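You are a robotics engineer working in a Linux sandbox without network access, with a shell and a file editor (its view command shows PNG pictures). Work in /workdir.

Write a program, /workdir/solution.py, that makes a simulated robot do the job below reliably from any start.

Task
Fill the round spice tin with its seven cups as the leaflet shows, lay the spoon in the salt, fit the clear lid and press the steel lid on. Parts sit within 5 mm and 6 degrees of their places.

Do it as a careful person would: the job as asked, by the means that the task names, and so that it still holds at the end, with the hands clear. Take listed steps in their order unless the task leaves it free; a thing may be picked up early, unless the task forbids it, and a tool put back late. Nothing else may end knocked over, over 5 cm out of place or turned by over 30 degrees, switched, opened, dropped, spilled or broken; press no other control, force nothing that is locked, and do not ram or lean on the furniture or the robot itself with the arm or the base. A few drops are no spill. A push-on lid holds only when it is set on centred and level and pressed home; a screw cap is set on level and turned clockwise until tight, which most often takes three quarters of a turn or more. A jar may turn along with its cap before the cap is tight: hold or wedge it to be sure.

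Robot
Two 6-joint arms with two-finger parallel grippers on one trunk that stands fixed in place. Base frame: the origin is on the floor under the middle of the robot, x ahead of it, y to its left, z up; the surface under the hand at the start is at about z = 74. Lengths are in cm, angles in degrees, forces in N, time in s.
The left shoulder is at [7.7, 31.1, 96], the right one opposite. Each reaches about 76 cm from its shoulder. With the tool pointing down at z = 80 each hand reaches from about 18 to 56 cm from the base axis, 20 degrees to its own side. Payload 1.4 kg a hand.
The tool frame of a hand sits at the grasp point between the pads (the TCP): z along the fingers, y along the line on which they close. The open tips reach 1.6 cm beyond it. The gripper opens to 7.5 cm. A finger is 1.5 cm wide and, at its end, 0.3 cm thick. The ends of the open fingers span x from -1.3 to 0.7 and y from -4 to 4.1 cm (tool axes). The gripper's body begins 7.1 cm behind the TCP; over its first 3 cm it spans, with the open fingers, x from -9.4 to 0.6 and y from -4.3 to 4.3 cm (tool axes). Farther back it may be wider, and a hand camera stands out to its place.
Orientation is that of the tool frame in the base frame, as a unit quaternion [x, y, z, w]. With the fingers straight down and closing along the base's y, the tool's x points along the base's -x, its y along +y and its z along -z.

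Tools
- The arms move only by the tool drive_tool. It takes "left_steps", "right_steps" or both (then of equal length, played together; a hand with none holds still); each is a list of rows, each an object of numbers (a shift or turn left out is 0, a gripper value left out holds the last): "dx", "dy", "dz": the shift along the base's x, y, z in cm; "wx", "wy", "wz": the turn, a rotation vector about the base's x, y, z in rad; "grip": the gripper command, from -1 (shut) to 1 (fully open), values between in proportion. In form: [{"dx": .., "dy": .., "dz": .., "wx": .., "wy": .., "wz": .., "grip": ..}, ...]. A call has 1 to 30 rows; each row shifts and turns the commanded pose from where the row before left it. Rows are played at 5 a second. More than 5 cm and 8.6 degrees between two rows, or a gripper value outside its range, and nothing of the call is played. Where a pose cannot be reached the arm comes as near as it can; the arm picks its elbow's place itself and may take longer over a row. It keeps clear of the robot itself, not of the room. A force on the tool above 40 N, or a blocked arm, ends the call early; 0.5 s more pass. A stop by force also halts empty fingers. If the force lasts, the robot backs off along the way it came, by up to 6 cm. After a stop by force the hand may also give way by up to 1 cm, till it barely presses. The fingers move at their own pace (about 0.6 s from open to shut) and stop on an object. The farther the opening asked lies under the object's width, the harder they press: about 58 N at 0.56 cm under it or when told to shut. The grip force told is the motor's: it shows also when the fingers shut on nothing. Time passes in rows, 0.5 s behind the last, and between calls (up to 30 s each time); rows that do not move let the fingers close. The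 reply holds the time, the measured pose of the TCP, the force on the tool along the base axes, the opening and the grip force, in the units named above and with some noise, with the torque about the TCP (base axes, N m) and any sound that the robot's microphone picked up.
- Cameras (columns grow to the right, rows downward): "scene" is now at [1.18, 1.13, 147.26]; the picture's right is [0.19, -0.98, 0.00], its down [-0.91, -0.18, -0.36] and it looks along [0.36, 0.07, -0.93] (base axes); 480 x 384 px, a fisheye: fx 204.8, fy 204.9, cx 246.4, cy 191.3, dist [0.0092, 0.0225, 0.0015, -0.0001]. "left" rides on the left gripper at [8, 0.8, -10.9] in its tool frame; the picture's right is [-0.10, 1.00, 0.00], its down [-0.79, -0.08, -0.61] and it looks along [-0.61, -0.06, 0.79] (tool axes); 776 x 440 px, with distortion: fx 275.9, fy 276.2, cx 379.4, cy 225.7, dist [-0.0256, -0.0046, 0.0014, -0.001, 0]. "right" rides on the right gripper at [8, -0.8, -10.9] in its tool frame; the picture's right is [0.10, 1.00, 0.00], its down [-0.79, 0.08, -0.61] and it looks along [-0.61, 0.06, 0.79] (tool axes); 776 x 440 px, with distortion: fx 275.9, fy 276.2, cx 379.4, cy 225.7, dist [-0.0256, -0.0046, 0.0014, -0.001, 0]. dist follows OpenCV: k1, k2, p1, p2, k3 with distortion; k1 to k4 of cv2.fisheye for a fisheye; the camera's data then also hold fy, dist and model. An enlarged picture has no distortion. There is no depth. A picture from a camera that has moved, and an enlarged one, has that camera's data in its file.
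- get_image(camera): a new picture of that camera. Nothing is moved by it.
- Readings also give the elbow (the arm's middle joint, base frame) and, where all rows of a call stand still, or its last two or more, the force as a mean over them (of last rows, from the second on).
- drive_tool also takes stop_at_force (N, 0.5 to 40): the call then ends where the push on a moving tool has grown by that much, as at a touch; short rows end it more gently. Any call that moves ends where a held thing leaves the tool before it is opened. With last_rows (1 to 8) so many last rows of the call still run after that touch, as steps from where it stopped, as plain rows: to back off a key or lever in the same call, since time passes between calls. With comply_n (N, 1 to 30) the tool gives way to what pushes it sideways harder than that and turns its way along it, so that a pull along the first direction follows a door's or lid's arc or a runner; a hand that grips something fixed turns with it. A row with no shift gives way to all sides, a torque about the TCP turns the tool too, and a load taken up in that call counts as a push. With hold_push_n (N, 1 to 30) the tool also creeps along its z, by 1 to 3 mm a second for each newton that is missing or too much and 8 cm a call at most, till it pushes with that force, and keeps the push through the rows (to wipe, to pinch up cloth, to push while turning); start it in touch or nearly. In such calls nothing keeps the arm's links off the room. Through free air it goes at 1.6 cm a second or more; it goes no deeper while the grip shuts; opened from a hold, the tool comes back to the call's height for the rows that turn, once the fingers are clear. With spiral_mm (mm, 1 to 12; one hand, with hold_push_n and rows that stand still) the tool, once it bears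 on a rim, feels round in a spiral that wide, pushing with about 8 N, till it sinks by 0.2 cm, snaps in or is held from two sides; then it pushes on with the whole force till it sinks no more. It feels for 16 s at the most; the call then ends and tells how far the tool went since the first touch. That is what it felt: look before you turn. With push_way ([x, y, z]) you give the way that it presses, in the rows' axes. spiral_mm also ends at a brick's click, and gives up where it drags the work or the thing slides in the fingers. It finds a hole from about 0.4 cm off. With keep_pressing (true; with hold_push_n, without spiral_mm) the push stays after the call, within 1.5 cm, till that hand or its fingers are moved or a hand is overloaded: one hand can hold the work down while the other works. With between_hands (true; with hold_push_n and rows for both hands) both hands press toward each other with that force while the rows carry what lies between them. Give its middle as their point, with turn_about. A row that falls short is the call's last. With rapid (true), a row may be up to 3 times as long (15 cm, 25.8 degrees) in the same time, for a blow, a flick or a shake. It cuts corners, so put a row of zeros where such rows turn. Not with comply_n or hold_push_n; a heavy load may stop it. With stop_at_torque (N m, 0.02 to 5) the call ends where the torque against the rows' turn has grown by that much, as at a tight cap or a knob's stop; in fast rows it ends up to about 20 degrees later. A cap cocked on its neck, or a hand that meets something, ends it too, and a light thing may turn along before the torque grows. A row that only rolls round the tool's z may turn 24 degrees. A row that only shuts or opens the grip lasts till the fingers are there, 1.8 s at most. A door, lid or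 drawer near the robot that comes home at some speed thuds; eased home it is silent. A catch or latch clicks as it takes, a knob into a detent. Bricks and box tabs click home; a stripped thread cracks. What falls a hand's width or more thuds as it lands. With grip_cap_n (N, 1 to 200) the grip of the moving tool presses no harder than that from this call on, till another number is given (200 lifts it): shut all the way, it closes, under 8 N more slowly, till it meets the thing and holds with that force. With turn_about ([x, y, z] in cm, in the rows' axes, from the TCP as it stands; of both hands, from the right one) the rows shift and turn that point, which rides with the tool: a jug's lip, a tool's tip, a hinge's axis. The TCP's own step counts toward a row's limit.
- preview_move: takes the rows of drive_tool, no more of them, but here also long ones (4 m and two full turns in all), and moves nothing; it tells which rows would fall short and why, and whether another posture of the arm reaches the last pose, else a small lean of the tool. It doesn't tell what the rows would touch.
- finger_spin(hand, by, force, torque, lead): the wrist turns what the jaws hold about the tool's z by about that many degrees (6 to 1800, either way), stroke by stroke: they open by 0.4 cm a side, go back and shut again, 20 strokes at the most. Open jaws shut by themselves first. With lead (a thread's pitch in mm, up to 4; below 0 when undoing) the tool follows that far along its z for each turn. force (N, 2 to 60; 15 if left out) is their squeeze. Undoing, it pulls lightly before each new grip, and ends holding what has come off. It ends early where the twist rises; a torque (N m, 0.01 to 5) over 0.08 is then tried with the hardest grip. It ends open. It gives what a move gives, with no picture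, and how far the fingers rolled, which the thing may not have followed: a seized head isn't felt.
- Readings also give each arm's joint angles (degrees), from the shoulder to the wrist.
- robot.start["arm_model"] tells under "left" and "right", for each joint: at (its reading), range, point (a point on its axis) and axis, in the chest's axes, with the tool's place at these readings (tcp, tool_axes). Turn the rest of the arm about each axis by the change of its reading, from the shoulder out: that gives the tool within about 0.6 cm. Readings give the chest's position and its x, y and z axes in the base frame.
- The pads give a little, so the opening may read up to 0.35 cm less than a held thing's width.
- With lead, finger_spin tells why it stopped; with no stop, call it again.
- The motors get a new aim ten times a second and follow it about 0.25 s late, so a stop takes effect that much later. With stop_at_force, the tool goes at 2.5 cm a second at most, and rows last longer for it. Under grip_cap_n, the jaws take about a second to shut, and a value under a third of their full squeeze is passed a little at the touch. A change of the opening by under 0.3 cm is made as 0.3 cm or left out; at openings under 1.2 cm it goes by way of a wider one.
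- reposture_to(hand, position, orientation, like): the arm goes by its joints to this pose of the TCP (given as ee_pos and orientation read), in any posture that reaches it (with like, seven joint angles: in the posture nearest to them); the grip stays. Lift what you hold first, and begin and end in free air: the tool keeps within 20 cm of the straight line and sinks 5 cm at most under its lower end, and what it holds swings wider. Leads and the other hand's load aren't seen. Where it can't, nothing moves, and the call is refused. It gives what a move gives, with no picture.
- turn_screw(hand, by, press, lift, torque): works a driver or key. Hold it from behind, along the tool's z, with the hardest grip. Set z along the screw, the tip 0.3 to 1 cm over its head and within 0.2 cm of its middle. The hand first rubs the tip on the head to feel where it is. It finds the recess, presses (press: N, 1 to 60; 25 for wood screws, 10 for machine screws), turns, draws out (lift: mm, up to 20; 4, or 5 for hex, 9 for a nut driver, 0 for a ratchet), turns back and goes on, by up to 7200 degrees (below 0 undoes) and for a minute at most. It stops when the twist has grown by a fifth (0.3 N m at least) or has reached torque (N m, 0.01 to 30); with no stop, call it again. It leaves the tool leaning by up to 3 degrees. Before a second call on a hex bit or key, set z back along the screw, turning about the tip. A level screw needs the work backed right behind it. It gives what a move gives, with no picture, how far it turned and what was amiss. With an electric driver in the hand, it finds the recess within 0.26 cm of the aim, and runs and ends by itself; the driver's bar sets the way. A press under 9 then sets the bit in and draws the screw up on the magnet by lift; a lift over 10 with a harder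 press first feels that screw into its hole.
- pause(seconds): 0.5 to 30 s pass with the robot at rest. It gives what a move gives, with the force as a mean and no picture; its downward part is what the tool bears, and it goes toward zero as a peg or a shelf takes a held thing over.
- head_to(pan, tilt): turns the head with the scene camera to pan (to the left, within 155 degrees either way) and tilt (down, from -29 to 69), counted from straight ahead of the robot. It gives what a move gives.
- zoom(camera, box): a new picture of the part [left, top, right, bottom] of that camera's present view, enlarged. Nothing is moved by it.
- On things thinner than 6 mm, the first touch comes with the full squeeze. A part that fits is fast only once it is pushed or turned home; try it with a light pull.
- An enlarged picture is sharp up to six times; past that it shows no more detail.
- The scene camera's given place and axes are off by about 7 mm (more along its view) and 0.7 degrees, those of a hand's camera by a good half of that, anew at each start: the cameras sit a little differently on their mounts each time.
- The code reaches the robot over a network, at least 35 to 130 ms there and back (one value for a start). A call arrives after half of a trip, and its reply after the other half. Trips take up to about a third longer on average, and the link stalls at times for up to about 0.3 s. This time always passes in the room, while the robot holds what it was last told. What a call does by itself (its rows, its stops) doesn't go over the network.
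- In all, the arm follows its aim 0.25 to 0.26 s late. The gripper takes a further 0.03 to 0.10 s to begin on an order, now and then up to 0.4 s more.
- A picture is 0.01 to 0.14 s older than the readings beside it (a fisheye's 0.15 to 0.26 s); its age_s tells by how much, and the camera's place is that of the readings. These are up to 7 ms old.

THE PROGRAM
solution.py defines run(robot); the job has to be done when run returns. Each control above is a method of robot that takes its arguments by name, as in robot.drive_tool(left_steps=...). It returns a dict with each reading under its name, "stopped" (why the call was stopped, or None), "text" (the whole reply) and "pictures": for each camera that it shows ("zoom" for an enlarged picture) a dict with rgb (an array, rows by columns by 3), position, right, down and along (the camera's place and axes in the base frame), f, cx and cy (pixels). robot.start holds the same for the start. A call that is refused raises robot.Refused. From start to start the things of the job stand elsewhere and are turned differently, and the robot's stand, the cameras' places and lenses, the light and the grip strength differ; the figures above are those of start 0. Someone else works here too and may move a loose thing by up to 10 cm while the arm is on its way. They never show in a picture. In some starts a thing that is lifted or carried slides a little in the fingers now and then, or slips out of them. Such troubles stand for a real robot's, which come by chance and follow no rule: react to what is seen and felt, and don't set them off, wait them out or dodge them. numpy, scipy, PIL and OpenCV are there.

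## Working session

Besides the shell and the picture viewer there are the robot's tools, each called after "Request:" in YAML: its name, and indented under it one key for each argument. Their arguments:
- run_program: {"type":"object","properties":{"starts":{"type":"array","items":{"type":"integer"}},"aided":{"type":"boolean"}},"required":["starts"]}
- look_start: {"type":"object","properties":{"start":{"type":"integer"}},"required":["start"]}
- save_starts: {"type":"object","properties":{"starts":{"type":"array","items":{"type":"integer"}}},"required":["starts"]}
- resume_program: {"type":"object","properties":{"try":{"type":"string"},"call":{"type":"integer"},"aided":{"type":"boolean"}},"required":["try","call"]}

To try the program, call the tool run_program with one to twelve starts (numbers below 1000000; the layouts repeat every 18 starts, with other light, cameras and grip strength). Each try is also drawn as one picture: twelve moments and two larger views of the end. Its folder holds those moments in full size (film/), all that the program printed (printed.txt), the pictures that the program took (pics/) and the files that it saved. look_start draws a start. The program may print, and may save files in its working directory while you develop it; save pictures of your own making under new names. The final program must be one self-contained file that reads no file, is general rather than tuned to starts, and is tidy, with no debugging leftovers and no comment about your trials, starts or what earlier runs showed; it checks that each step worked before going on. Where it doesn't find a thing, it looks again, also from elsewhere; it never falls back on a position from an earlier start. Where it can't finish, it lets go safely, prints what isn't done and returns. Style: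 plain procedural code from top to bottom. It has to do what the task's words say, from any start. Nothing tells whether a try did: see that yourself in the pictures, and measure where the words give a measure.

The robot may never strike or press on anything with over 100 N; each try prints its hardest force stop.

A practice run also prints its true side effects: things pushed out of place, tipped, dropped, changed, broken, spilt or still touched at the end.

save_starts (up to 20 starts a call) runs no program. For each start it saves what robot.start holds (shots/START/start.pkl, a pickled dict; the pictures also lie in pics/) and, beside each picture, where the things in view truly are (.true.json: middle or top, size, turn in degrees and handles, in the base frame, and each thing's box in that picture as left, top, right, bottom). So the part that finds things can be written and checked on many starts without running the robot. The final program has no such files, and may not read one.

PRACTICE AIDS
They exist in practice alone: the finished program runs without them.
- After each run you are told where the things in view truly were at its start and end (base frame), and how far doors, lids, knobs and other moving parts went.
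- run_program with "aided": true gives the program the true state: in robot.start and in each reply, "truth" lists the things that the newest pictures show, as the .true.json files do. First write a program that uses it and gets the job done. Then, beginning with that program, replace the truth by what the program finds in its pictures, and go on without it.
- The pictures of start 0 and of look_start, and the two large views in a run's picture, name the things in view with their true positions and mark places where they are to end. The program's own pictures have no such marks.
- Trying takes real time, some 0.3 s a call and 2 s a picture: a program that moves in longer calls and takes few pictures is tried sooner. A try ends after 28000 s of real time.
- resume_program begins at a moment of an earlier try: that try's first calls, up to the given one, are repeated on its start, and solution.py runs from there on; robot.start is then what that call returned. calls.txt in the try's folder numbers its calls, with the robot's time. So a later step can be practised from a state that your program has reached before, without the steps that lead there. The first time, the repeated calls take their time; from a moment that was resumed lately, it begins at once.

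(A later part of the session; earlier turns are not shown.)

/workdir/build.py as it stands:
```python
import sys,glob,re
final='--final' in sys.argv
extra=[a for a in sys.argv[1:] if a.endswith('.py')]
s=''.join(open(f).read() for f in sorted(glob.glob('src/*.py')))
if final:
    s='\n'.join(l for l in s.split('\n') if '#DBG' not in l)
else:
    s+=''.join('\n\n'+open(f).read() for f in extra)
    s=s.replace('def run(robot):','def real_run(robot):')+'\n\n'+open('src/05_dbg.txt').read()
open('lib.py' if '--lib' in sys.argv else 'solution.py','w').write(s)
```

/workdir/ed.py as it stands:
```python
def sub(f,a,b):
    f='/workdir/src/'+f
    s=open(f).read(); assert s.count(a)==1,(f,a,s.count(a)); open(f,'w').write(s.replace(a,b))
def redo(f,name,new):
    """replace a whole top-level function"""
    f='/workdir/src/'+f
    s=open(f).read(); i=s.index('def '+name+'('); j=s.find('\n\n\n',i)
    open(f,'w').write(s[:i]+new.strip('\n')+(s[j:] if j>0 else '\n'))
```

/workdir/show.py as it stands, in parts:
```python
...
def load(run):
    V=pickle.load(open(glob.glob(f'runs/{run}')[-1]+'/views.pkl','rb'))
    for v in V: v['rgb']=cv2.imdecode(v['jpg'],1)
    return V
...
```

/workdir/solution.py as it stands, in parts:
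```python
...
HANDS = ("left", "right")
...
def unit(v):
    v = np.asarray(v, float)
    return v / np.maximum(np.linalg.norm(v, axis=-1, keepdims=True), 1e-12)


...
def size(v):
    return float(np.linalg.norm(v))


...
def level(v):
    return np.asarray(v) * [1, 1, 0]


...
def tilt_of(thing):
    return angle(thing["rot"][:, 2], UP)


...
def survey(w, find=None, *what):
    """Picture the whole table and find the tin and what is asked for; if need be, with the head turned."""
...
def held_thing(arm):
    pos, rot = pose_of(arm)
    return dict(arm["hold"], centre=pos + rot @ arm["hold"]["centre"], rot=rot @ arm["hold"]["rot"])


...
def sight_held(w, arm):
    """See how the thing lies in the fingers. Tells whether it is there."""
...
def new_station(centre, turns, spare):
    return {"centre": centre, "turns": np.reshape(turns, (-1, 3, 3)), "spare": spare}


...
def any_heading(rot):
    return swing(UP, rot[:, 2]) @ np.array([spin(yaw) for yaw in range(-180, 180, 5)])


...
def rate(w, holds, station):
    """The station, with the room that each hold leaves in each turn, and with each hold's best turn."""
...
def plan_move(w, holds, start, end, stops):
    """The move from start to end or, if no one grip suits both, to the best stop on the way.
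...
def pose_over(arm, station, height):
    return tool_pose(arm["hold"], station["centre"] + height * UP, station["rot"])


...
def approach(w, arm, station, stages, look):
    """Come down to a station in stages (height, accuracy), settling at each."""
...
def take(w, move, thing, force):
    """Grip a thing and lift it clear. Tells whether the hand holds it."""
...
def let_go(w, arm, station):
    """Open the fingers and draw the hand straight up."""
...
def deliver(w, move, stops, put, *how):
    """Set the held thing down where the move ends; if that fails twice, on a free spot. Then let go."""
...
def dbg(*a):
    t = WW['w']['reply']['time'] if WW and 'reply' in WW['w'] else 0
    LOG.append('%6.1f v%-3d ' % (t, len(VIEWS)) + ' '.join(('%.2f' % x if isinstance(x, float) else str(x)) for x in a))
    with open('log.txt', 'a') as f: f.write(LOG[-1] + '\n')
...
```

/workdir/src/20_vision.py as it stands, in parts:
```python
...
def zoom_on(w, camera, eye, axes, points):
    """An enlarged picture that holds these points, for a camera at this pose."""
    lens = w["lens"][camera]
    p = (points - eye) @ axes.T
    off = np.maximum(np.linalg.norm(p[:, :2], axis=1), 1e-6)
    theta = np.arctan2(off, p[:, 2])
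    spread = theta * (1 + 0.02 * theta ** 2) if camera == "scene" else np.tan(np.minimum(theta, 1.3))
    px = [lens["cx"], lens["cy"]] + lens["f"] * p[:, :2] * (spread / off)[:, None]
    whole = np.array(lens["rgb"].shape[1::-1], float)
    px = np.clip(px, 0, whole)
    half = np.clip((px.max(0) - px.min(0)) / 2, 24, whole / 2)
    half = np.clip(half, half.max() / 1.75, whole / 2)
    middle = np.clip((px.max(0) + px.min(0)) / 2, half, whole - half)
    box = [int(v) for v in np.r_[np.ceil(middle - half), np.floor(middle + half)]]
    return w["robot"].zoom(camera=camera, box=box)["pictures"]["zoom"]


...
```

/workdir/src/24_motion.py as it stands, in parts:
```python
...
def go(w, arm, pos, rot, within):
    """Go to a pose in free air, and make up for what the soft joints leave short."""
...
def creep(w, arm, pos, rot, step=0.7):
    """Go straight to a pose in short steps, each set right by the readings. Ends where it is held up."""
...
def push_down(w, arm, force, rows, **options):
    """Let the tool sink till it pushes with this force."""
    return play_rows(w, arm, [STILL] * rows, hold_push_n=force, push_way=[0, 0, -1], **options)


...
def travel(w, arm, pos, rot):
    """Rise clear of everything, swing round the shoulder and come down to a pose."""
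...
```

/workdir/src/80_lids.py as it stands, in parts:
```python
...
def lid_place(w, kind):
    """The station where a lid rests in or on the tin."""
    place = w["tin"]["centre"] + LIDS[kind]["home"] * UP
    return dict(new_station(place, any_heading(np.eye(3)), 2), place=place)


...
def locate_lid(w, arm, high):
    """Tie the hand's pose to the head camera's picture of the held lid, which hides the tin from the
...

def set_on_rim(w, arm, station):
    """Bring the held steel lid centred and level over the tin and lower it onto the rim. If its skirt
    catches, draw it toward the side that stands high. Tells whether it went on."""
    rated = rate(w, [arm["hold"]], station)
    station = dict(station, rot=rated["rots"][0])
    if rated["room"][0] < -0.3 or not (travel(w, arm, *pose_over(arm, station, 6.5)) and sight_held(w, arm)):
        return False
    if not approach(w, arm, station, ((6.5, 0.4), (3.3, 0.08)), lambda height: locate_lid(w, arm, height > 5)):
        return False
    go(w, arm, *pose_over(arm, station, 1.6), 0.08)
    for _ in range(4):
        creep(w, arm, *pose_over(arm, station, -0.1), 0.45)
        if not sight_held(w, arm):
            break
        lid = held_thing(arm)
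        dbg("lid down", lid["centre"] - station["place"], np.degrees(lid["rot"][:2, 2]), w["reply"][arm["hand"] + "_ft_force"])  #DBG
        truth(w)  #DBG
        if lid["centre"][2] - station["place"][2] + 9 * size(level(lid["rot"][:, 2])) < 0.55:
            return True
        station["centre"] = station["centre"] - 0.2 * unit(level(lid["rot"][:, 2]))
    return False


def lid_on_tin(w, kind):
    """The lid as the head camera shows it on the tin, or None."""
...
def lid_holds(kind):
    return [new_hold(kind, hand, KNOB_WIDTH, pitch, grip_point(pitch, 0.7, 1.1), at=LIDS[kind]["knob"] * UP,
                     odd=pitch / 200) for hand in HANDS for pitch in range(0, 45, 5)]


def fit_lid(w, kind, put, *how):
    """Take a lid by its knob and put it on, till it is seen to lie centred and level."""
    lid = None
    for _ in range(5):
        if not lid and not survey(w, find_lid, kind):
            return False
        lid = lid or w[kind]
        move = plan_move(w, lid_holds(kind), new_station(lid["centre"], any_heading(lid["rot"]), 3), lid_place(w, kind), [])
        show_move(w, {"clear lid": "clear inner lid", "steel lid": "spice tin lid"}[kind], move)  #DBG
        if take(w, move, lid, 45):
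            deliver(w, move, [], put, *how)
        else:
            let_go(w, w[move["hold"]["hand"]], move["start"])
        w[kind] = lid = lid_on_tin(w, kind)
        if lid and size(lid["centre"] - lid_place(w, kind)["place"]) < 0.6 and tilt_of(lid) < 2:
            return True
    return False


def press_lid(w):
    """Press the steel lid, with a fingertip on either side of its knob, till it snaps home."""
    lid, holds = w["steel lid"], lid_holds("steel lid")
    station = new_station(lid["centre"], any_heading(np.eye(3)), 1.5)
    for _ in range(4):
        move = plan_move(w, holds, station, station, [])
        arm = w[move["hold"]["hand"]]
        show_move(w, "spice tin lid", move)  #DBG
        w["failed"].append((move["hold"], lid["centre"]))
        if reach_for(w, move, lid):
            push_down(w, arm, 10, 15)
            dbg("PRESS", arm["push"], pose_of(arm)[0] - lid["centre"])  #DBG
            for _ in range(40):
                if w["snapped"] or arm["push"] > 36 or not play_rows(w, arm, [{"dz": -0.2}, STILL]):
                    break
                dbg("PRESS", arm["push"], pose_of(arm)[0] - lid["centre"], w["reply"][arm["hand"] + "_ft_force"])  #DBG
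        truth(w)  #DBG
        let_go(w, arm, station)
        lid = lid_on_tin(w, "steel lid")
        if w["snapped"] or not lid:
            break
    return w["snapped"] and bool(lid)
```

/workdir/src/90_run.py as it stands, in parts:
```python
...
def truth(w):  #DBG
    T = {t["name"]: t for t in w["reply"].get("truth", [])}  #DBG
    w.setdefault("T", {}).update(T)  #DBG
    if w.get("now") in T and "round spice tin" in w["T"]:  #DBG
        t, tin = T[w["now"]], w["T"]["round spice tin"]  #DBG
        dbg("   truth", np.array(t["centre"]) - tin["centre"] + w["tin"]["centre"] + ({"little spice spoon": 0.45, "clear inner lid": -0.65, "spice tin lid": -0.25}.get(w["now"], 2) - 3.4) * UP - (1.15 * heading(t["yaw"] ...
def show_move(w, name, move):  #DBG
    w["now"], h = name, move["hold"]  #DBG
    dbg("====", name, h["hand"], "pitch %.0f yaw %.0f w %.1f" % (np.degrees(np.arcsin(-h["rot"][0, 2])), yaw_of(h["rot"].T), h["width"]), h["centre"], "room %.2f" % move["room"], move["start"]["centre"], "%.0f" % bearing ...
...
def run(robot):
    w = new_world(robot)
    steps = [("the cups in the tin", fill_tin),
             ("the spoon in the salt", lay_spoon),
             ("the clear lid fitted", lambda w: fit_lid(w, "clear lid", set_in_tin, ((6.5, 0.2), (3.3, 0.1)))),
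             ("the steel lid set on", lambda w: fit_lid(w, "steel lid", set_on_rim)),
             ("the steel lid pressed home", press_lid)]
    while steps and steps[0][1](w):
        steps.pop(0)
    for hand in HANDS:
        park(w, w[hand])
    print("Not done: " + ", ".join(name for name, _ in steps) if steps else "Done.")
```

```bash
cd /workdir && python3 - <<'E'
from ed import *
redo('24_motion.py','note','''
def listen(w, reply):
    """Keep whether the steel lid was last heard to snap home or to pop off."""
    heard = reply.get("text", "").partition("heard:")[2]
    if "snap" in heard or "pop" in heard:
        w["snapped"] = heard.rfind("snap") > heard.rfind("pop")
    if heard: dbg("HEARD", heard[:60])  #DBG
    return reply


def note(w, reply):
    """Keep what a reply tells of both hands."""
    for hand in HANDS:
        w[hand].update(pos=np.array(reply[hand + "_ee_pos"]), gap=reply[hand + "_finger_gap"],
                       rot=Rotation.from_quat(reply[hand + "_orientation"]).as_matrix())
    w["reply"] = reply  #DBG
    return listen(w, reply)
''')
sub('20_vision.py','return w["robot"].zoom(camera=camera, box=box)["pictures"]["zoom"]','return listen(w, w["robot"].zoom(camera=camera, box=box))["pictures"]["zoom"]')
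s=open('src/80_lids.py').read()
open('src/80_lids.py','w').write(s[:s.index('\n\ndef press_lid')])
redo('80_lids.py','set_on_rim','''
def press_home(w, arm):
    """Press on the held lid, lightly and then firmly, and ease off again."""
    for force, rows in ((8, 12), (30, 28), (2, 28)):
        push_down(w, arm, force, rows)
        dbg("PRESS", force, w["reply"][arm["hand"] + "_ft_force"], held_thing(arm)["centre"] - w["tin"]["centre"])  #DBG
    truth(w)  #DBG


def set_on_rim(w, arm, station):
    """Bring the held steel lid centred and level over the tin, lower it onto the rim and press it home.
    If its skirt catches, draw it toward the side that stands high. Tells whether it went on."""
    rated = rate(w, [arm["hold"]], station)
    station = dict(station, rot=rated["rots"][0])
    if rated["room"][0] < -0.3 or not (travel(w, arm, *pose_over(arm, station, 6.5)) and sight_held(w, arm)):
        return False
    if not approach(w, arm, station, ((6.5, 0.4), (3.3, 0.08)), lambda height: locate_lid(w, arm, height > 5)):
        return False
    go(w, arm, *pose_over(arm, station, 1.6), 0.08)
    for _ in range(4):
        creep(w, arm, *pose_over(arm, station, -0.1), 0.45)
        if not sight_held(w, arm):
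            break
        lid = held_thing(arm)
        dbg("lid down", lid["centre"] - station["place"], np.degrees(lid["rot"][:2, 2]), w["reply"][arm["hand"] + "_ft_force"])  #DBG
        truth(w)  #DBG
        if w["snapped"] or lid["centre"][2] - station["place"][2] + 9 * size(level(lid["rot"][:, 2])) < 0.55:
            press_home(w, arm)
            return True
        station["centre"] = station["centre"] - 0.2 * unit(level(lid["rot"][:, 2]))
    return False
''')
redo('80_lids.py','fit_lid','''
def fit_lid(w, kind, put, *how):
    """Take a lid by its knob and put it on, till it is seen to lie centred and level; the steel lid
    must also have been heard to snap home."""
    lid, w["snapped"] = None, False
    for _ in range(5):
        if not lid and not survey(w, find_lid, kind):
            return False
        lid = lid or w[kind]
        move = plan_move(w, lid_holds(kind), new_station(lid["centre"], any_heading(lid["rot"]), 3), lid_place(w, kind), [])
        show_move(w, {"clear lid": "clear inner lid", "steel lid": "spice tin lid"}[kind], move)  #DBG
        if take(w, move, lid, 45):
            deliver(w, move, [], put, *how)
        else:
            let_go(w, w[move["hold"]["hand"]], move["start"])
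        lid = lid_on_tin(w, kind)
        if kind == "steel lid":
            if w["snapped"]:
                return bool(lid) and tilt_of(lid) < 2.5
        elif lid and size(lid["centre"] - lid_place(w, kind)["place"]) < 0.6 and tilt_of(lid) < 2:
            return True
    return False
''')
sub('90_run.py','''             ("the steel lid set on", lambda w: fit_lid(w, "steel lid", set_on_rim)),
             ("the steel lid pressed home", press_lid)]''','''             ("the steel lid pressed on", lambda w: fit_lid(w, "steel lid", set_on_rim))]''')
E
python3 build.py; python3 -m pyflakes solution.py | head
```

```text
python3.13: No module named pyflakes
```

Request:
run_program:
  starts: [26,27,28,29,37,40,38,41]
  aided: true

```text
start 26: the program ran to its end; ended at 1207 s after 956 calls; force stops 0; side effects: none; picture: runs/025_start26/film.png
truly, at the start (base frame, cm): round spice tin middle [42.0, -10.3, 77.4], turned -91.0 degrees; salt cup middle [40.0, 12.5, 76.8], turned -90.0 degrees; turmeric cup middle [28.5, 21.2, 76.8], turned 93.0 degrees; chilli cup middle [58.6, 21.7, 76.0], turned -122.0 degrees; fennel cup middle [49.0, 12.5, 76.8], turned -90.0 degrees; mustard cup middle [37.6, 22.9, 76.8], turned 61.0 degrees; coriander cup middle [46.5, 30.6, 76.8], turned -142.0 degrees; cumin cup middle [49.0, 21.5, 76.8], turned -90.0 degrees; little spice spoon middle [30.2, 11.2, 75.2], turned -76.0 degrees; clear inner lid middle [30.6, -53.3, 75.5], turned 88.0 degrees; spice tin lid middle [45.9, -32.3, 76.1], turned 92.0 degrees; grey drying mat middle [41.4, -40.9, 74.2], turned -88.0 degrees; square beech board middle [40.0, 21.5, 74.4], turned -90.0 degrees; spice tin leaflet middle [74.0, -9.1, 87.3], turned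 -99.0 degrees
truly, at the end (base frame, cm): round spice tin middle [42.0, -10.3, 77.4], turned -91.0 degrees; salt cup middle [42.1, -10.2, 76.3], turned -106.0 degrees; turmeric cup middle [48.0, -10.5, 76.3], turned 16.0 degrees; fennel cup middle [39.5, -5.2, 76.3], turned -130.0 degrees; mustard cup middle [36.4, -10.2, 76.3], turned 127.0 degrees; coriander cup middle [39.2, -15.2, 76.3], turned 105.0 degrees; cumin cup middle [44.7, -15.3, 76.3], turned 43.0 degrees; little spice spoon middle [42.1, -10.3, 76.9], turned -91.0 degrees; spice tin lid middle [42.0, -10.3, 81.4], turned -99.0 degrees; grey drying mat middle [41.4, -40.9, 74.2], turned -88.0 degrees
Done.

start 27: the program ran to its end; ended at 1381 s after 1049 calls; force stops 0; side effects: none; picture: runs/025_start27/film.png
truly, at the start (base frame, cm): round spice tin middle [48.5, -7.0, 77.4], turned -90.0 degrees; salt cup middle [40.9, 6.8, 76.7], turned -108.0 degrees; turmeric cup middle [36.0, 21.5, 76.8], turned -90.0 degrees; chilli cup middle [54.2, 27.2, 76.8], turned -143.0 degrees; fennel cup middle [61.6, 14.0, 76.3], turned 88.0 degrees; mustard cup middle [33.2, 37.5, 76.4], turned -119.0 degrees; coriander cup middle [51.1, 37.5, 76.4], turned 55.0 degrees; cumin cup middle [64.9, 25.6, 76.0], turned -87.0 degrees; little spice spoon middle [31.0, 15.2, 74.9], turned 48.0 degrees; clear inner lid middle [40.9, -55.5, 75.5], turned -106.0 degrees; spice tin lid middle [43.2, -30.8, 76.1], turned -147.0 degrees; grey drying mat middle [44.9, -38.2, 74.2], turned -90.0 degrees; square beech board middle [45.0, 21.5, 74.4], turned -90.0 degrees
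truly, at the end (base frame, cm): round spice tin middle [48.6, -7.0, 77.4], turned -90.0 degrees; salt cup middle [48.6, -6.6, 76.3], turned 158.0 degrees; turmeric cup middle [54.4, -7.0, 76.3], turned -156.0 degrees; mustard cup middle [42.8, -6.9, 76.3], turned 128.0 degrees; coriander cup middle [45.8, -11.9, 76.3], turned 12.0 degrees; little spice spoon middle [48.6, -6.6, 76.9], turned -89.0 degrees; spice tin lid middle [48.6, -7.0, 81.4], turned -117.0 degrees; grey drying mat middle [44.9, -38.2, 74.2], turned -90.0 degrees
Done.

start 28: the program ran to its end; ended at 1346 s after 949 calls; force stops 0; side effects: none; picture: runs/025_start28/film.png
truly, at the start (base frame, cm): round spice tin middle [35.4, -14.4, 77.4], turned -83.0 degrees; salt cup middle [32.6, 1.7, 76.6], turned -6.0 degrees; turmeric cup middle [23.1, 15.4, 76.8], turned 154.0 degrees; chilli cup middle [44.0, 25.5, 76.8], turned -90.0 degrees; fennel cup middle [44.0, 7.5, 76.8], turned -90.0 degrees; mustard cup middle [25.4, 29.8, 76.8], turned -132.0 degrees; coriander cup middle [34.1, 23.0, 76.8], turned 93.0 degrees; cumin cup middle [44.0, 16.5, 76.8], turned -90.0 degrees; little spice spoon middle [20.1, 3.9, 75.0], turned 152.0 degrees; clear inner lid middle [28.6, -58.4, 75.5], turned 85.0 degrees; spice tin lid middle [41.6, -40.2, 76.1], turned 82.0 degrees; grey drying mat middle [35.7, -48.0, 74.2], turned -98.0 degrees; square beech board middle [35.0, 16.5, 74.4], turned -90.0 degrees; spice tin leaflet middle [69.3, -15.4, 87.3], turned -96.0 degrees
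truly, at the end (base frame, cm): round spice tin middle [35.4, -14.4, 77.4], turned -83.0 degrees; salt cup middle [35.5, -14.3, 76.3], turned -108.0 degrees; turmeric cup middle [41.3, -14.5, 76.3], turned -6.0 degrees; chilli cup middle [38.4, -9.5, 76.3], turned -110.0 degrees; fennel cup middle [32.5, -9.5, 76.3], turned -11.0 degrees; mustard cup middle [29.7, -14.4, 76.3], turned -172.0 degrees; coriander cup middle [32.6, -19.3, 76.3], turned 74.0 degrees; cumin cup middle [38.3, -19.5, 76.3], turned -143.0 degrees; little spice spoon middle [20.0, 3.9, 75.0], turned 151.0 degrees; clear inner lid middle [28.6, -58.4, 75.5], turned 85.0 degrees; spice tin lid middle [41.6, -40.2, 76.1], turned 82.0 degrees; grey drying mat middle [35.7, -48.0, 74.2], turned -98.0 degrees
Not done: the spoon in the salt, the clear lid fitted, the steel lid pressed on

start 29: the program ran to its end; ended at 1091 s after 906 calls; force stops 0; side effects: none; picture: runs/025_start29/film.png
truly, at the start (base frame, cm): round spice tin middle [42.2, -7.8, 77.4], turned -90.0 degrees; salt cup middle [45.1, 13.9, 76.8], turned 178.0 degrees; turmeric cup middle [30.4, 37.1, 76.5], turned 118.0 degrees; chilli cup middle [55.4, 28.9, 76.5], turned 22.0 degrees; fennel cup middle [59.2, 17.0, 76.0], turned -157.0 degrees; mustard cup middle [44.2, 38.4, 76.0], turned 91.0 degrees; coriander cup middle [31.3, 20.5, 76.8], turned -26.0 degrees; cumin cup middle [49.0, 21.5, 76.8], turned -90.0 degrees; little spice spoon middle [32.8, 11.5, 75.2], turned -128.0 degrees; clear inner lid middle [41.3, -52.6, 75.5], turned 168.0 degrees; spice tin lid middle [46.3, -30.5, 76.1], turned 93.0 degrees; square beech board middle [40.0, 21.5, 74.4], turned -90.0 degrees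; grey drying mat middle [42.0, -39.3, 74.2], turned -87.0 degrees; spice tin leaflet middle [71.9, -12.3, 87.3], turned -94.0 degrees
truly, at the end (base frame, cm): round spice tin middle [41.2, -6.6, 77.4], turned -89.0 degrees; salt cup middle [41.3, -6.6, 76.3], turned 40.0 degrees; turmeric cup middle [47.0, -6.7, 76.3], turned 29.0 degrees; chilli cup middle [44.2, -1.6, 76.3], turned 59.0 degrees; fennel cup middle [38.2, -1.7, 76.3], turned 115.0 degrees; mustard cup middle [44.2, 38.4, 76.0], turned 91.0 degrees; coriander cup middle [31.3, 20.5, 76.8], turned -26.0 degrees; cumin cup middle [43.9, -11.9, 76.3], turned -146.0 degrees; little spice spoon middle [32.8, 11.5, 75.2], turned -128.0 degrees; clear inner lid middle [41.3, -52.6, 75.5], turned 168.0 degrees; spice tin lid middle [46.3, -30.5, 76.1], turned 93.0 degrees; grey drying mat middle [42.0, -39.3, 74.2], turned -87.0 degrees
Not done: the cups in the tin, the spoon in the salt, the clear lid fitted, the steel lid pressed on

start 37: the program ran to its end; ended at 1359 s after 1104 calls; force stops 0; side effects: none; picture: runs/025_start37/film.png
truly, at the start (base frame, cm): round spice tin middle [49.1, -12.8, 77.4], turned -84.0 degrees; salt cup middle [34.3, 18.3, 76.5], turned -48.0 degrees; turmeric cup middle [47.7, 31.9, 76.5], turned 2.0 degrees; chilli cup middle [66.3, 16.6, 76.4], turned -93.0 degrees; fennel cup middle [59.0, 7.5, 76.8], turned -90.0 degrees; mustard cup middle [57.6, 28.3, 76.8], turned -30.0 degrees; coriander cup middle [50.7, 19.7, 76.8], turned 88.0 degrees; cumin cup middle [59.0, 16.5, 76.8], turned -90.0 degrees; little spice spoon middle [40.2, 5.7, 75.2], turned -105.0 degrees; clear inner lid middle [47.0, -58.9, 75.5], turned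 -140.0 degrees; spice tin lid middle [53.8, -33.9, 76.1], turned -179.0 degrees; grey drying mat middle [52.9, -44.2, 74.2], turned -92.0 degrees; square beech board middle [50.0, 16.5, 74.4], turned -90.0 degrees
truly, at the end (base frame, cm): round spice tin middle [49.1, -12.8, 77.4], turned -84.0 degrees; salt cup middle [49.1, -12.7, 76.3], turned -88.0 degrees; turmeric cup middle [54.9, -12.8, 76.3], turned -66.0 degrees; chilli cup middle [52.1, -7.8, 76.3], turned -103.0 degrees; fennel cup middle [46.5, -7.7, 76.3], turned -161.0 degrees; mustard cup middle [43.4, -12.8, 76.3], turned -22.0 degrees; coriander cup middle [46.1, -17.8, 76.3], turned 132.0 degrees; cumin cup middle [52.0, -17.7, 76.3], turned 169.0 degrees; little spice spoon middle [40.2, 5.7, 75.2], turned -105.0 degrees; clear inner lid middle [47.0, -58.9, 75.5], turned -140.0 degrees; spice tin lid middle [53.8, -33.9, 76.1], turned -179.0 degrees; grey drying mat middle [52.9, -44.2, 74.2], turned -92.0 degrees
Not done: the cups in the tin, the spoon in the salt, the clear lid fitted, the steel lid pressed on

start 40: the program ran to its end; ended at 1340 s after 1076 calls; force stops 0; side effects: none; picture: runs/025_start40/film.png
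truly, at the start (base frame, cm): round spice tin middle [43.5, -7.0, 77.4], turned -90.0 degrees; salt cup middle [25.2, 21.7, 76.6], turned 74.0 degrees; turmeric cup middle [49.9, 37.2, 76.5], turned -21.0 degrees; chilli cup middle [56.2, 28.6, 76.4], turned -114.0 degrees; fennel cup middle [49.0, 12.5, 76.8], turned -90.0 degrees; mustard cup middle [30.2, 32.1, 76.8], turned -147.0 degrees; coriander cup middle [38.8, 21.2, 76.8], turned 44.0 degrees; cumin cup middle [57.4, 14.9, 76.0], turned -79.0 degrees; little spice spoon middle [30.2, 6.4, 75.0], turned -117.0 degrees; clear inner lid middle [30.8, -51.6, 75.5], turned 17.0 degrees; spice tin lid middle [44.8, -28.9, 76.1], turned 94.0 degrees; grey drying mat middle [40.7, -37.8, 74.2], turned -86.0 degrees; square beech board middle [40.0, 21.5, 74.4], turned -90.0 degrees
truly, at the end (base frame, cm): round spice tin middle [43.5, -7.0, 77.4], turned -90.0 degrees; salt cup middle [43.5, -6.9, 76.3], turned -42.0 degrees; turmeric cup middle [49.4, -7.0, 76.3], turned -51.0 degrees; fennel cup middle [40.7, -2.0, 76.3], turned -135.0 degrees; mustard cup middle [37.8, -7.0, 76.3], turned 135.0 degrees; coriander cup middle [40.7, -11.8, 76.3], turned 57.0 degrees; cumin cup middle [46.6, -12.0, 76.3], turned -137.0 degrees; little spice spoon middle [43.5, -7.1, 76.9], turned -88.0 degrees; spice tin lid middle [43.5, -7.0, 81.4], turned 124.0 degrees; grey drying mat middle [40.7, -37.8, 74.2], turned -86.0 degrees
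Done.

start 38: the program ran to its end; ended at 1375 s after 1093 calls; force stops 0; side effects: none; picture: runs/025_start38/film.png
truly, at the start (base frame, cm): round spice tin middle [53.5, -2.0, 77.4], turned -90.0 degrees; salt cup middle [50.0, 17.5, 76.8], turned -90.0 degrees; turmeric cup middle [41.0, 26.5, 76.8], turned -90.0 degrees; chilli cup middle [59.0, 35.5, 76.8], turned -90.0 degrees; fennel cup middle [59.0, 17.5, 76.8], turned -90.0 degrees; mustard cup middle [52.9, 43.3, 76.0], turned -12.0 degrees; coriander cup middle [41.3, 40.3, 76.8], turned -9.0 degrees; cumin cup middle [63.4, 27.3, 76.8], turned -18.0 degrees; little spice spoon middle [39.7, 12.4, 75.0], turned 157.0 degrees; clear inner lid middle [39.8, -49.3, 75.5], turned 8.0 degrees; spice tin lid middle [54.7, -24.9, 76.1], turned 91.0 degrees; grey drying mat middle [50.1, -33.4, 74.2], turned -89.0 degrees; square beech board middle [50.0, 26.5, 74.4], turned -90.0 degrees
truly, at the end (base frame, cm): round spice tin middle [53.5, -2.0, 77.4], turned -90.0 degrees; salt cup middle [53.6, -2.1, 76.3], turned -109.0 degrees; turmeric cup middle [59.2, -2.1, 76.3], turned -141.0 degrees; chilli cup middle [56.3, 3.0, 76.3], turned -130.0 degrees; fennel cup middle [50.9, 2.8, 76.3], turned -130.0 degrees; mustard cup middle [47.9, -2.2, 76.3], turned -26.0 degrees; coriander cup middle [51.3, -7.1, 76.3], turned -68.0 degrees; cumin cup middle [56.7, -7.1, 76.3], turned -71.0 degrees; little spice spoon middle [39.7, 12.4, 75.0], turned 157.0 degrees; clear inner lid middle [39.8, -49.3, 75.5], turned 8.0 degrees; spice tin lid middle [54.7, -24.9, 76.1], turned 91.0 degrees
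Not done: the cups in the tin, the spoon in the salt, the clear lid fitted, the steel lid pressed on

start 41: the program ran to its end; ended at 1940 s after 1437 calls; force stops 0; side effects: none; picture: runs/025_start41/film.png
truly, at the start (base frame, cm): round spice tin middle [51.3, -13.2, 77.4], turned -85.0 degrees; salt cup middle [39.3, 0.8, 76.5], turned 168.0 degrees; turmeric cup middle [38.3, 19.4, 76.8], turned 0.0 degrees; chilli cup middle [65.0, 26.8, 76.6], turned -36.0 degrees; fennel cup middle [59.0, 7.5, 76.8], turned -90.0 degrees; mustard cup middle [39.8, 29.1, 76.8], turned 52.0 degrees; coriander cup middle [49.7, 20.9, 76.8], turned 39.0 degrees; cumin cup middle [66.2, 16.0, 76.4], turned 127.0 degrees; little spice spoon middle [50.5, 9.7, 75.2], turned -30.0 degrees; clear inner lid middle [52.4, -57.7, 75.5], turned -178.0 degrees; spice tin lid middle [57.1, -37.8, 76.1], turned 81.0 degrees; grey drying mat middle [51.0, -45.4, 74.2], turned -99.0 degrees; square beech board middle [50.0, 16.5, 74.4], turned -90.0 degrees
truly, at the end (base frame, cm): round spice tin middle [51.4, -13.2, 77.4], turned -85.0 degrees; salt cup middle [51.6, -13.4, 76.3], turned 144.0 degrees; turmeric cup middle [57.3, -13.1, 76.3], turned -58.0 degrees; chilli cup middle [54.4, -8.2, 76.3], turned -57.0 degrees; fennel cup middle [48.6, -8.2, 76.3], turned 136.0 degrees; mustard cup middle [45.8, -13.2, 76.3], turned 8.0 degrees; little spice spoon middle [51.5, -13.6, 76.9], turned -90.0 degrees; clear inner lid middle [51.6, -13.2, 79.3], turned -127.0 degrees; spice tin lid middle [51.4, -13.2, 81.4], turned 112.0 degrees; grey drying mat middle [51.0, -45.4, 74.2], turned -99.0 degrees
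Done.
```

```bash
cd /workdir && ls; ls shots | head -30 | tr '\n' ' '; ls shots/10 shots/10/pics; python3 - <<'E'
import json,glob
for s in range(18):
    f=glob.glob(f'/workdir/shots/{s}/pics/*scene.true.json')
    if not f: continue
    T=json.load(open(f[0]))
    T=T if isinstance(T,list) else T.get('things',T)
    d={t['name']:t for t in T}
    print(s,[ (k[:9],d[k]['yaw']) for k in d if k in('round spice tin','square beech board','spice tin leaflet','grey drying mat')], d.get('round spice tin',{}).get('centre'))
E
```

```text
build.py
data.py
ed.py
f1.py
lg.sh
lib.py
lib0.py
log.txt
mont.py
old
pics
runs
shots
show.py
solution.py
src
start0
t1.py
t10.py
t11.py
t12.py
t13.py
t14.py
t15.py
t16.py
t17.py
t18.py
t19.py
t2.py
t20.py
t21.py
t22.py
t23.py
t24.py
t25.py
t3.py
t30.py
t31.py
t4.py
t5.py
t6.py
t7.py
t8.py
t9.py
tab.py
vis.py
x1.py
x2.py
x3.py
x4.py
x5.py
x6.py
x7.py
x8.py
0 1 10 11 12 13 14 15 16 17 2 3 4 5 6 7 8 9 shots/10:
pics
start.pkl

shots/10/pics:
000_left.json
000_left.png
000_left.true.json
000_right.json
000_right.png
000_right.true.json
000_scene.json
000_scene.png
000_scene.true.json
0 [('round spi', -90.0), ('square be', -90.0), ('grey dryi', -91.0), ('spice tin', -88.0)] [43.5, -12.0, 77.4]
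1 [('round spi', -84.0), ('square be', -90.0), ('grey dryi', -92.0)] [49.1, -12.8, 77.4]
2 [('round spi', -90.0), ('grey dryi', -89.0), ('square be', -90.0)] [53.5, -2.0, 77.4]
3 [('round spi', -90.0), ('grey dryi', -94.0), ('square be', -90.0)] [43.5, -2.0, 77.4]
4 [('round spi', -90.0), ('grey dryi', -86.0), ('square be', -90.0)] [43.5, -7.0, 77.4]
5 [('round spi', -85.0), ('grey dryi', -99.0), ('square be', -90.0)] [51.3, -13.3, 77.4]
6 [('round spi', -88.0)] [51.7, -24.2, 77.4]
7 [('round spi', -90.0), ('grey dryi', -92.0)] [50.5, -23.7, 77.4]
8 [('round spi', -91.0), ('square be', -90.0), ('grey dryi', -88.0), ('spice tin', -99.0)] [42.0, -10.3, 77.4]
9 [('round spi', -90.0), ('square be', -90.0), ('grey dryi', -90.0)] [48.5, -7.0, 77.4]
10 [('round spi', -83.0), ('grey dryi', -98.0), ('spice tin', -96.0), ('square be', -90.0)] [35.4, -14.4, 77.4]
11 [('round spi', -90.0), ('square be', -90.0), ('grey dryi', -87.0), ('spice tin', -94.0)] [42.2, -7.8, 77.4]
12 [('round spi', -89.0), ('grey dryi', -90.0), ('spice tin', -83.0), ('square be', -90.0)] [37.9, -24.8, 77.4]
13 [('round spi', -90.0), ('square be', -90.0)] [53.5, -12.0, 77.4]
14 [('round spi', -90.0), ('square be', -90.0)] [48.5, -12.0, 77.4]
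15 [('round spi', -94.0), ('grey dryi', -92.0), ('square be', -90.0)] [50.5, -8.3, 77.4]
16 [('round spi', -90.0), ('square be', -90.0), ('grey dryi', -92.0)] [43.5, -2.0, 77.4]
17 [('round spi', -90.0), ('grey dryi', -88.0), ('square be', -92.0), ('spice tin', -85.0)] [48.5, -17.0, 77.4]
```

Request:
look_start:
  start: 10

```text
time: 0.0
left_ee_pos: [27.38, 44.47, 97.01]
left_orientation: [-0.003, 1.0, 0.007, 0.001]
left_ft_force: [-0.5, 0.0, 0.3]
left_torque: [0.0, 0.01, 0.0]
left_finger_gap: 7.5
left_gripper_force: 0.1
left_joint angles: [-29.0, 4.7, 0.0, 101.9, 72.9, 90.6, -28.7]
left_elbow: [9.61, 32.0, 122.29]
right_ee_pos: [34.5, -19.13, 97.09]
right_orientation: [-0.002, 1.0, -0.001, -0.001]
right_ft_force: [-0.7, 0.1, 0.4]
right_torque: [-0.01, -0.01, 0.02]
right_finger_gap: 7.5
right_gripper_force: 0.1
right_joint angles: [18.3, 16.5, 0.0, 87.8, 75.9, 90.1, 18.1]
right_elbow: [14.99, -27.02, 121.3]
chest position: [0.01, 0.01, 96.0]
chest axes: [[1.0, 0.0, 0.0], [0.0, 1.0, 0.0], [0.0, 0.0, 1.0]]
head pan, tilt: [-7.9, 68.8]
pictures: runs/026_start10/pics/000_scene.png, runs/026_start10/pics/000_right.png, runs/026_start10/pics/000_left.png
```

```bash
cd /workdir && ls runs/026_start10 runs/026_start10/pics; python3 -c "
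from PIL import Image
im=Image.open('runs/026_start10/pics/000_scene.png'); print(im.size)
im=Image.open('runs/026_start10/pics/000_right.png'); print(im.size)"
```

```text
runs/026_start10:
pics

runs/026_start10/pics:
000_left.json
000_left.png
000_right.json
000_right.png
000_scene.json
000_scene.png
(480, 384)
(776, 440)
```

View /workdir/runs/026_start10/pics/000_right.png

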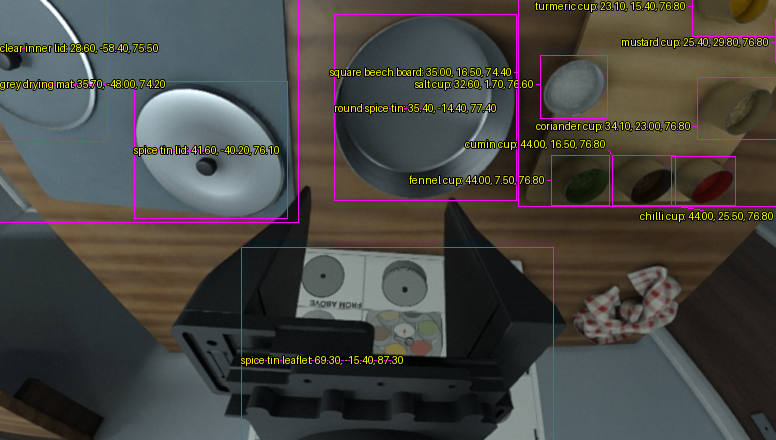

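```bash
cd /workdir && cat > sv.sh <<'E'
#!/bin/bash
grep -E "====|SURVEY|room now|down |HELD|FALLB|AGAIN|NOT SEEN|STOPPED|HEARD|study|flat|in salt|ON TIN|Error" runs/$1/log.txt | sed -E 's/ +/ /g; s/\[ /[/g; s/ \]/]/g; s/ yaw 0 w 5.4 \[[^]]*\]//; s/ est .*//' | awk '/SURVEY \[/{n=split($0,a,/ [a-z][a-z][a-z] /); if(n>4 && !all){ $0=a[1] " ..." substr($0,length($0)-42)}} {print}' all=${3:-0} | cut -c1-${4:-200} | tail -n ${2:-20}
E
chmod +x sv.sh; echo 28; ./sv.sh 025_start28 8; echo 29; ./sv.sh 025_start29 26; echo 37; ./sv.sh 025_start37 22 1
```

```text
28
1280.3 v194 NOT SEEN 0.22 [2.68 0.49 2.46]
1293.0 v195 flat? 0.28 [0.06 0.75 0.01] -80.85
1293.0 v195 in salt?
1293.0 v195 study right -160.00 15.00
1320.7 v196 ==== little spice spoon right pitch 30 yaw 0 w 0.8 [1.91 0. 0.] room -1.48 [21.18 3.09 75.55] 135 -> [22.21 -6.8 74.9] 80 STOP
1332.2 v197 NOT SEEN 0.43 [1.19 0.73 0.32]
1345.4 v198 flat? 0.30 [0.28 0.72 -0.] -71.95
1345.4 v198 in salt?
29
 506.0 v98 ==== salt cup left pitch 35 room 0.12 [42.47 -7.52 78.3] -60 -> [42.44 -7.52 78.6] -5 TIN
 534.3 v101 HELD UP 1.59
 553.3 v102 SURVEY [42.47 -7.53 80.8] 0.79 ...ur [-0.11 -0.12] 0.91 cum [0.04 -0.17] 0.90
 553.3 v102 ==== salt cup right pitch 40 room 0.20 [42.83 -7.88 78.3] -56 -> [42.43 -7.53 78.6] -5 TIN
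 603.1 v109 room now 0.28 short 0.75 -5.00
 631.9 v117 down [0.04 -0.02 0.07]
 652.1 v118 SURVEY [42.51 -7.52 80.8] 0.79 ...tur [0.01 -0.08] 0.91 cum [0.04 -0.18] 0.93
 652.1 v118 ==== salt cup right pitch 10 room 0.13 [41.89 -7.65 78.3] 85 -> [42.51 -7.52 78.6] -5 TIN
 703.8 v127 room now 0.29 short 1.35 -5.00
 719.0 v135 down [-0.07 -0.06 -0.09]
 738.4 v136 SURVEY [42.48 -7.53 80.8] 0.79 ...tur [0.03 -0.08] 0.93 cum [0.05 -0.17] 0.93
 738.4 v136 ==== salt cup right pitch 40 room 0.20 [42.48 -7.57 78.3] 120 -> [42.48 -7.53 78.6] -5 TIN
 789.9 v145 room now 0.27 short 0.65 -5.00
 831.6 v151 down [0.15 -0.01 0.11]
 854.6 v152 SURVEY [41.44 -6.41 80.8] 0.79 ...tur [0.07 -0.03] 0.89 cum [-0.22 -0.3] 0.88
 854.6 v152 ==== salt cup left pitch 25 room 0.26 [40.44 -7.83 78.3] -45 -> [41.44 -6.41 78.6] 0 TIN
 903.2 v159 room now 0.22 short 0.15 0.00
 920.0 v167 down [0.09 0.03 -0.05]
 942.1 v168 SURVEY [41.42 -6.41 80.8] 0.79 ...tur [0.08 -0.03] 0.90 cum [-0.21 -0.3] 0.94
 942.1 v168 ==== fennel cup left pitch 5 room 0.36 [37.29 -2.02 78.3] -45 -> [38.56 -1.44 78.6] -50 TIN
 981.2 v171 STOPPED stopped in row 3 (left hand): the held thing left the tool; the commanded pose is now the measured one [-5.0, 5.3, 0.2]
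1000.8 v172 SURVEY [41.42 -6.39 80.8] 0.78 ...tur [0.08 -0.04] 0.90 cum [-0.2 -0.31] 0.94
1000.8 v172 ==== fennel cup right pitch 5 room 0.36 [37.12 -2.25 78.3] -45 -> [38.55 -1.43 78.6] -50 TIN
1048.7 v181 room now 0.30 short 0.45 -50.00
1067.8 v190 down [-0.04 0.08 0.07]
1089.6 v191 SURVEY [41.42 -6.4 80.8] 0.76 ...ur [0.08 -0.05] 0.90 cum [-0.19 -0.31] 0.94
37
 885.4 v139 down [0.01 -0.08 0.]
 904.4 v140 SURVEY [49.05 -13.38 80.8] 0.80 sal [0.01 0.04] 0.61 fen [0.22 0.11] 0.71 chi [0.17 -0.02] 0.92 tur [0.08 -0.09] 0.88 cum [0.1 -0.03] 0.99 cor [0.01 -0.06] 0.94
 904.4 v140 ==== mustard cup left pitch 20 room 0.60 [57.28 27.67 78.8] -5 -> [36.77 -7.18 78.] -45 STOP
 970.4 v146 SURVEY [49.01 -13.38 80.8] 0.81 sal [0. 0.04] 0.60 fen [0.23 0.11] 0.71 chi [0.19 -0.03] 0.92 tur [0.09 -0.1] 0.87 cum [0.1 -0.03] 0.99 cor [0.02 -0.05] 0.94
 970.4 v146 ==== mustard cup right pitch 10 room 0.25 [36.57 -7.69 78.] -10 -> [43.28 -13.38 78.6] 0 TIN
1007.7 v152 room now 0.26 short 0.65 0.00
1023.4 v161 down [0.02 -0.06 -0.1]
1041.9 v162 SURVEY [49. -13.37 80.8] 0.82 sal [-0. 0.03] 0.59 fen [0.23 0.09] 0.77 chi [0.18 -0.04] 0.93 tur [0.08 -0.1] 0.87 cum [0.11 -0.03] 0.95 cor [0.03 -0.06] 0.93 mus [0.41 -0.12] 0.70
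1041.9 v162 ==== mustard cup right pitch 15 room -0.09 [43.68 -13.49 78.3] -1 -> [43.27 -13.37 78.6] 0 TIN
1093.9 v170 room now 0.31 short 0.35 5.00
1109.6 v176 down [-0. 0.01 0.02]
1128.2 v177 SURVEY [49.01 -13.37 80.8] 0.83 sal [-0.01 0.05] 0.61 fen [0.22 0.1] 0.78 chi [0.17 -0.02] 0.94 tur [0.09 -0.09] 0.88 cum [0.11 -0.03] 0.96 cor [-0.07 -0.13] 0.93 mus [0.5 -0.13] 0.69
1128.2 v177 ==== mustard cup right pitch 30 room -0.04 [43.78 -13.5 78.3] -6 -> [36.75 -7.22 78.] 10 STOP
1198.6 v183 SURVEY [49.03 -13.37 80.8] 0.81 sal [-0.01 0.04] 0.61 fen [0.21 0.1] 0.71 chi [0.17 -0.03] 0.92 tur [0.08 -0.1] 0.87 cum [0.09 -0.03] 0.99 cor [-0.09 -0.14] 0.93
1198.6 v183 ==== mustard cup right pitch 10 room 0.22 [36.78 -7.37 78.] -10 -> [43.3 -13.37 78.6] 0 TIN
1236.5 v189 room now 0.24 short 0.75 0.00
1250.0 v196 down [-0.03 0. -0.15]
1269.5 v197 SURVEY [48.98 -13.36 80.8] 0.82 sal [-0. 0.05] 0.61 fen [0.24 0.08] 0.77 chi [0.19 -0.03] 0.93 tur [0.11 -0.11] 0.87 cum [0.12 -0.03] 0.99 cor [-0.06 -0.15] 0.92 mus [0.4 -0.09] 0.69
1269.5 v197 ==== mustard cup right pitch 15 room -0.05 [43.65 -13.45 78.3] -1 -> [43.25 -13.36 78.6] 0 TIN
1320.8 v206 room now 0.27 short 0.55 5.00
1339.3 v215 down [-0. -0.09 -0.13]
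1358.3 v216 SURVEY [49.02 -13.37 80.8] 0.82 sal [-0.01 0.03] 0.59 fen [0.23 0.09] 0.77 chi [0.19 -0.04] 0.92 tur [0.09 -0.09] 0.88 cum [0.11 -0.04] 0.96 cor [-0.07 -0.15] 0.93 mus [0.39 -0.17] 0.69
```

```bash
cd /workdir && ./sv.sh 025_start29 200 1 | head -17 | cut -c1-170;  grep -vE " go " runs/025_start29/log.txt | awk '$1>600 && $1<653' | sed -E 's/ +/ /g; s/ tin \[[^]]*\]$//' | cut -c1-120 | tail -32
```

```text
 15.9 v1 SURVEY [42.51 -7.54 80.8] 0.76
 15.9 v1 ==== salt cup left pitch 20 room 0.60 [45.38 14.27 78.8] -20 -> [42.51 -7.54 78.6] -45 TIN
 67.7 v9 room now 0.47 short 0.15 -45.00
 87.2 v18 down [-0.03 0. 0.02]
 108.7 v19 SURVEY [42.51 -7.55 80.8] 0.77 sal [0.01 -0.] 0.59
 108.7 v19 ==== fennel cup left pitch 25 room 0.60 [59.51 17.32 78.] -15 -> [27.19 -1.12 78.] -70 STOP
 173.9 v25 SURVEY [42.51 -7.54 80.8] 0.76 sal [0.04 -0.] 0.58
 173.9 v25 ==== fennel cup left pitch 10 room 0.60 [27.6 -0.64 78.] -60 -> [39.64 -2.58 78.6] -60 TIN
 213.1 v32 room now 0.60 short 0.15 -60.00
 229.9 v41 down [0.07 0.04 -0.11]
 251.7 v42 SURVEY [42.51 -7.54 80.8] 0.80 sal [0. 0.] 0.58 fen [-0.11 0.1] 0.62
 251.7 v42 ==== chilli cup left pitch 30 room 0.25 [56.25 29.32 78.4] -0 -> [45.37 -2.58 78.6] 40 TIN
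 288.7 v49 room now 0.24 short 0.35 40.00
 314.4 v60 down [0.04 0.05 0.11]
 335.9 v61 SURVEY [42.52 -7.54 80.8] 0.82 sal [0.02 0.01] 0.60 fen [-0.09 0.08] 0.71 chi [0.13 -0.01] 0.71
 335.9 v61 ==== turmeric cup left pitch 35 room 0.38 [30.66 38.07 78.4] 75 -> [48.25 -7.54 78.6] -15 TIN
 374.9 v68 room now 0.27 short 0.25 -15.00
 615.1 v115 truth [42.27 -7.73 82.3 ] 14 -157.00
 620.5 v116 held [ 0.02 -0.01 0.05] [-2.21 -0.08 0. ] cover 0.43 5.57
 620.5 v116 stage 4.70 0.23 est [42.65 -7.45 83.07]
 620.5 v116 truth [41.87 -7.53 82.5 ] 14 -157.00
 622.8 v117 held [0.01 0.03 0.08] [-1.46 0.31 0. ] cover 0.52 5.57
 622.8 v117 stage 4.70 0.21 est [42.62 -7.62 82.94]
 622.8 v117 truth [41.67 -7.63 82.5 ] 12 -157.00
 627.4 v117 creep [ 0.01 -0.12 -0.08] [ 0.2 0. -0.1]
 628.6 v117 creep [0.09 0.13 0.07] [-0.2 0. -0.6]
 629.9 v117 creep [0.08 0.05 0.04] [-2.8 -2.1 2. ]
 629.9 v117 stage 1.70 0.10 est [42.35 -7.59 79.95]
 629.9 v117 truth [41.57 -7.53 79.7 ] 11 -157.00
 630.9 v117 creep [ 0.06 -0.05 -0.02] [0.6 0.3 0.5]
 631.9 v117 creep [-0.04 0.02 -0.07] [-1.8 -1.3 0.4]
 631.9 v117 stage 0.75 0.05 est [42.47 -7.56 79.12]
 631.9 v117 truth [41.77 -7.63 78.8 ] 11 -157.00
 631.9 v117 down [ 0.04 -0.02 0.07] est [42.47 -7.56 79.12]
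 631.9 v117 truth [41.77 -7.63 78.8 ] 11 -157.00
 633.5 v117 gap 5.85 5.88 0.30 [-1.0, -0.7, 0.3]
 633.5 v117 truth [41.87 -7.63 78.3 ] 0 -162.00
 634.5 v117 creep [-0.02 -0.05 -0.18] [ 1. -1.2 -1.6]
 635.5 v117 creep [-0.09 -0.1 -0.24] [-0.2 -0.8 -1.5]
 636.5 v117 creep [-0.13 -0.09 -0.25] [ 0.5 0.3 -0.7]
 637.8 v117 creep [-0.05 -0.08 -0.25] [ 0.3 -2.1 -1.2]
 639.0 v117 creep [-0.22 -0.13 -0.22] [-0.7 -0.4 -1.6]
 640.2 v117 creep [-0.02 -0.11 -0.2 ] [-0.5 -0.4 -2.8]
 641.4 v117 creep [-0.03 -0.02 -0.14] [ 0.1 -1.2 -0.9]
 641.4 v117 truth [41.87 -7.63 78.3 ] 0 -162.00
 652.1 v117 gap 7.50 7.48 0.00 [0.2, 0.8, -0.6]
 652.1 v118 cups [0.13 0.09 0.08 0.06 0.09 0.14 0.09] [5 4 0 1 2 6 3] [0.59 0.73 0.92 0.9 0.95 0.66 0.7 ] [-0.01 -0.04 -
 652.1 v118 SURVEY [42.51 -7.52 80.8 ] 0.79 sal [-0.61 -0.12] 0.59 fen [-0.1 0.21] 0.73 chi [ 0.15 -0.01] 0.90 tur [ 0.0
 652.1 v118 ==== salt cup right pitch 10 yaw 0 w 5.4 [-0.41 0. 0.71] room 0.13 [41.89 -7.65 78.3 ] 85 -> [42.51 -7.52 78
```

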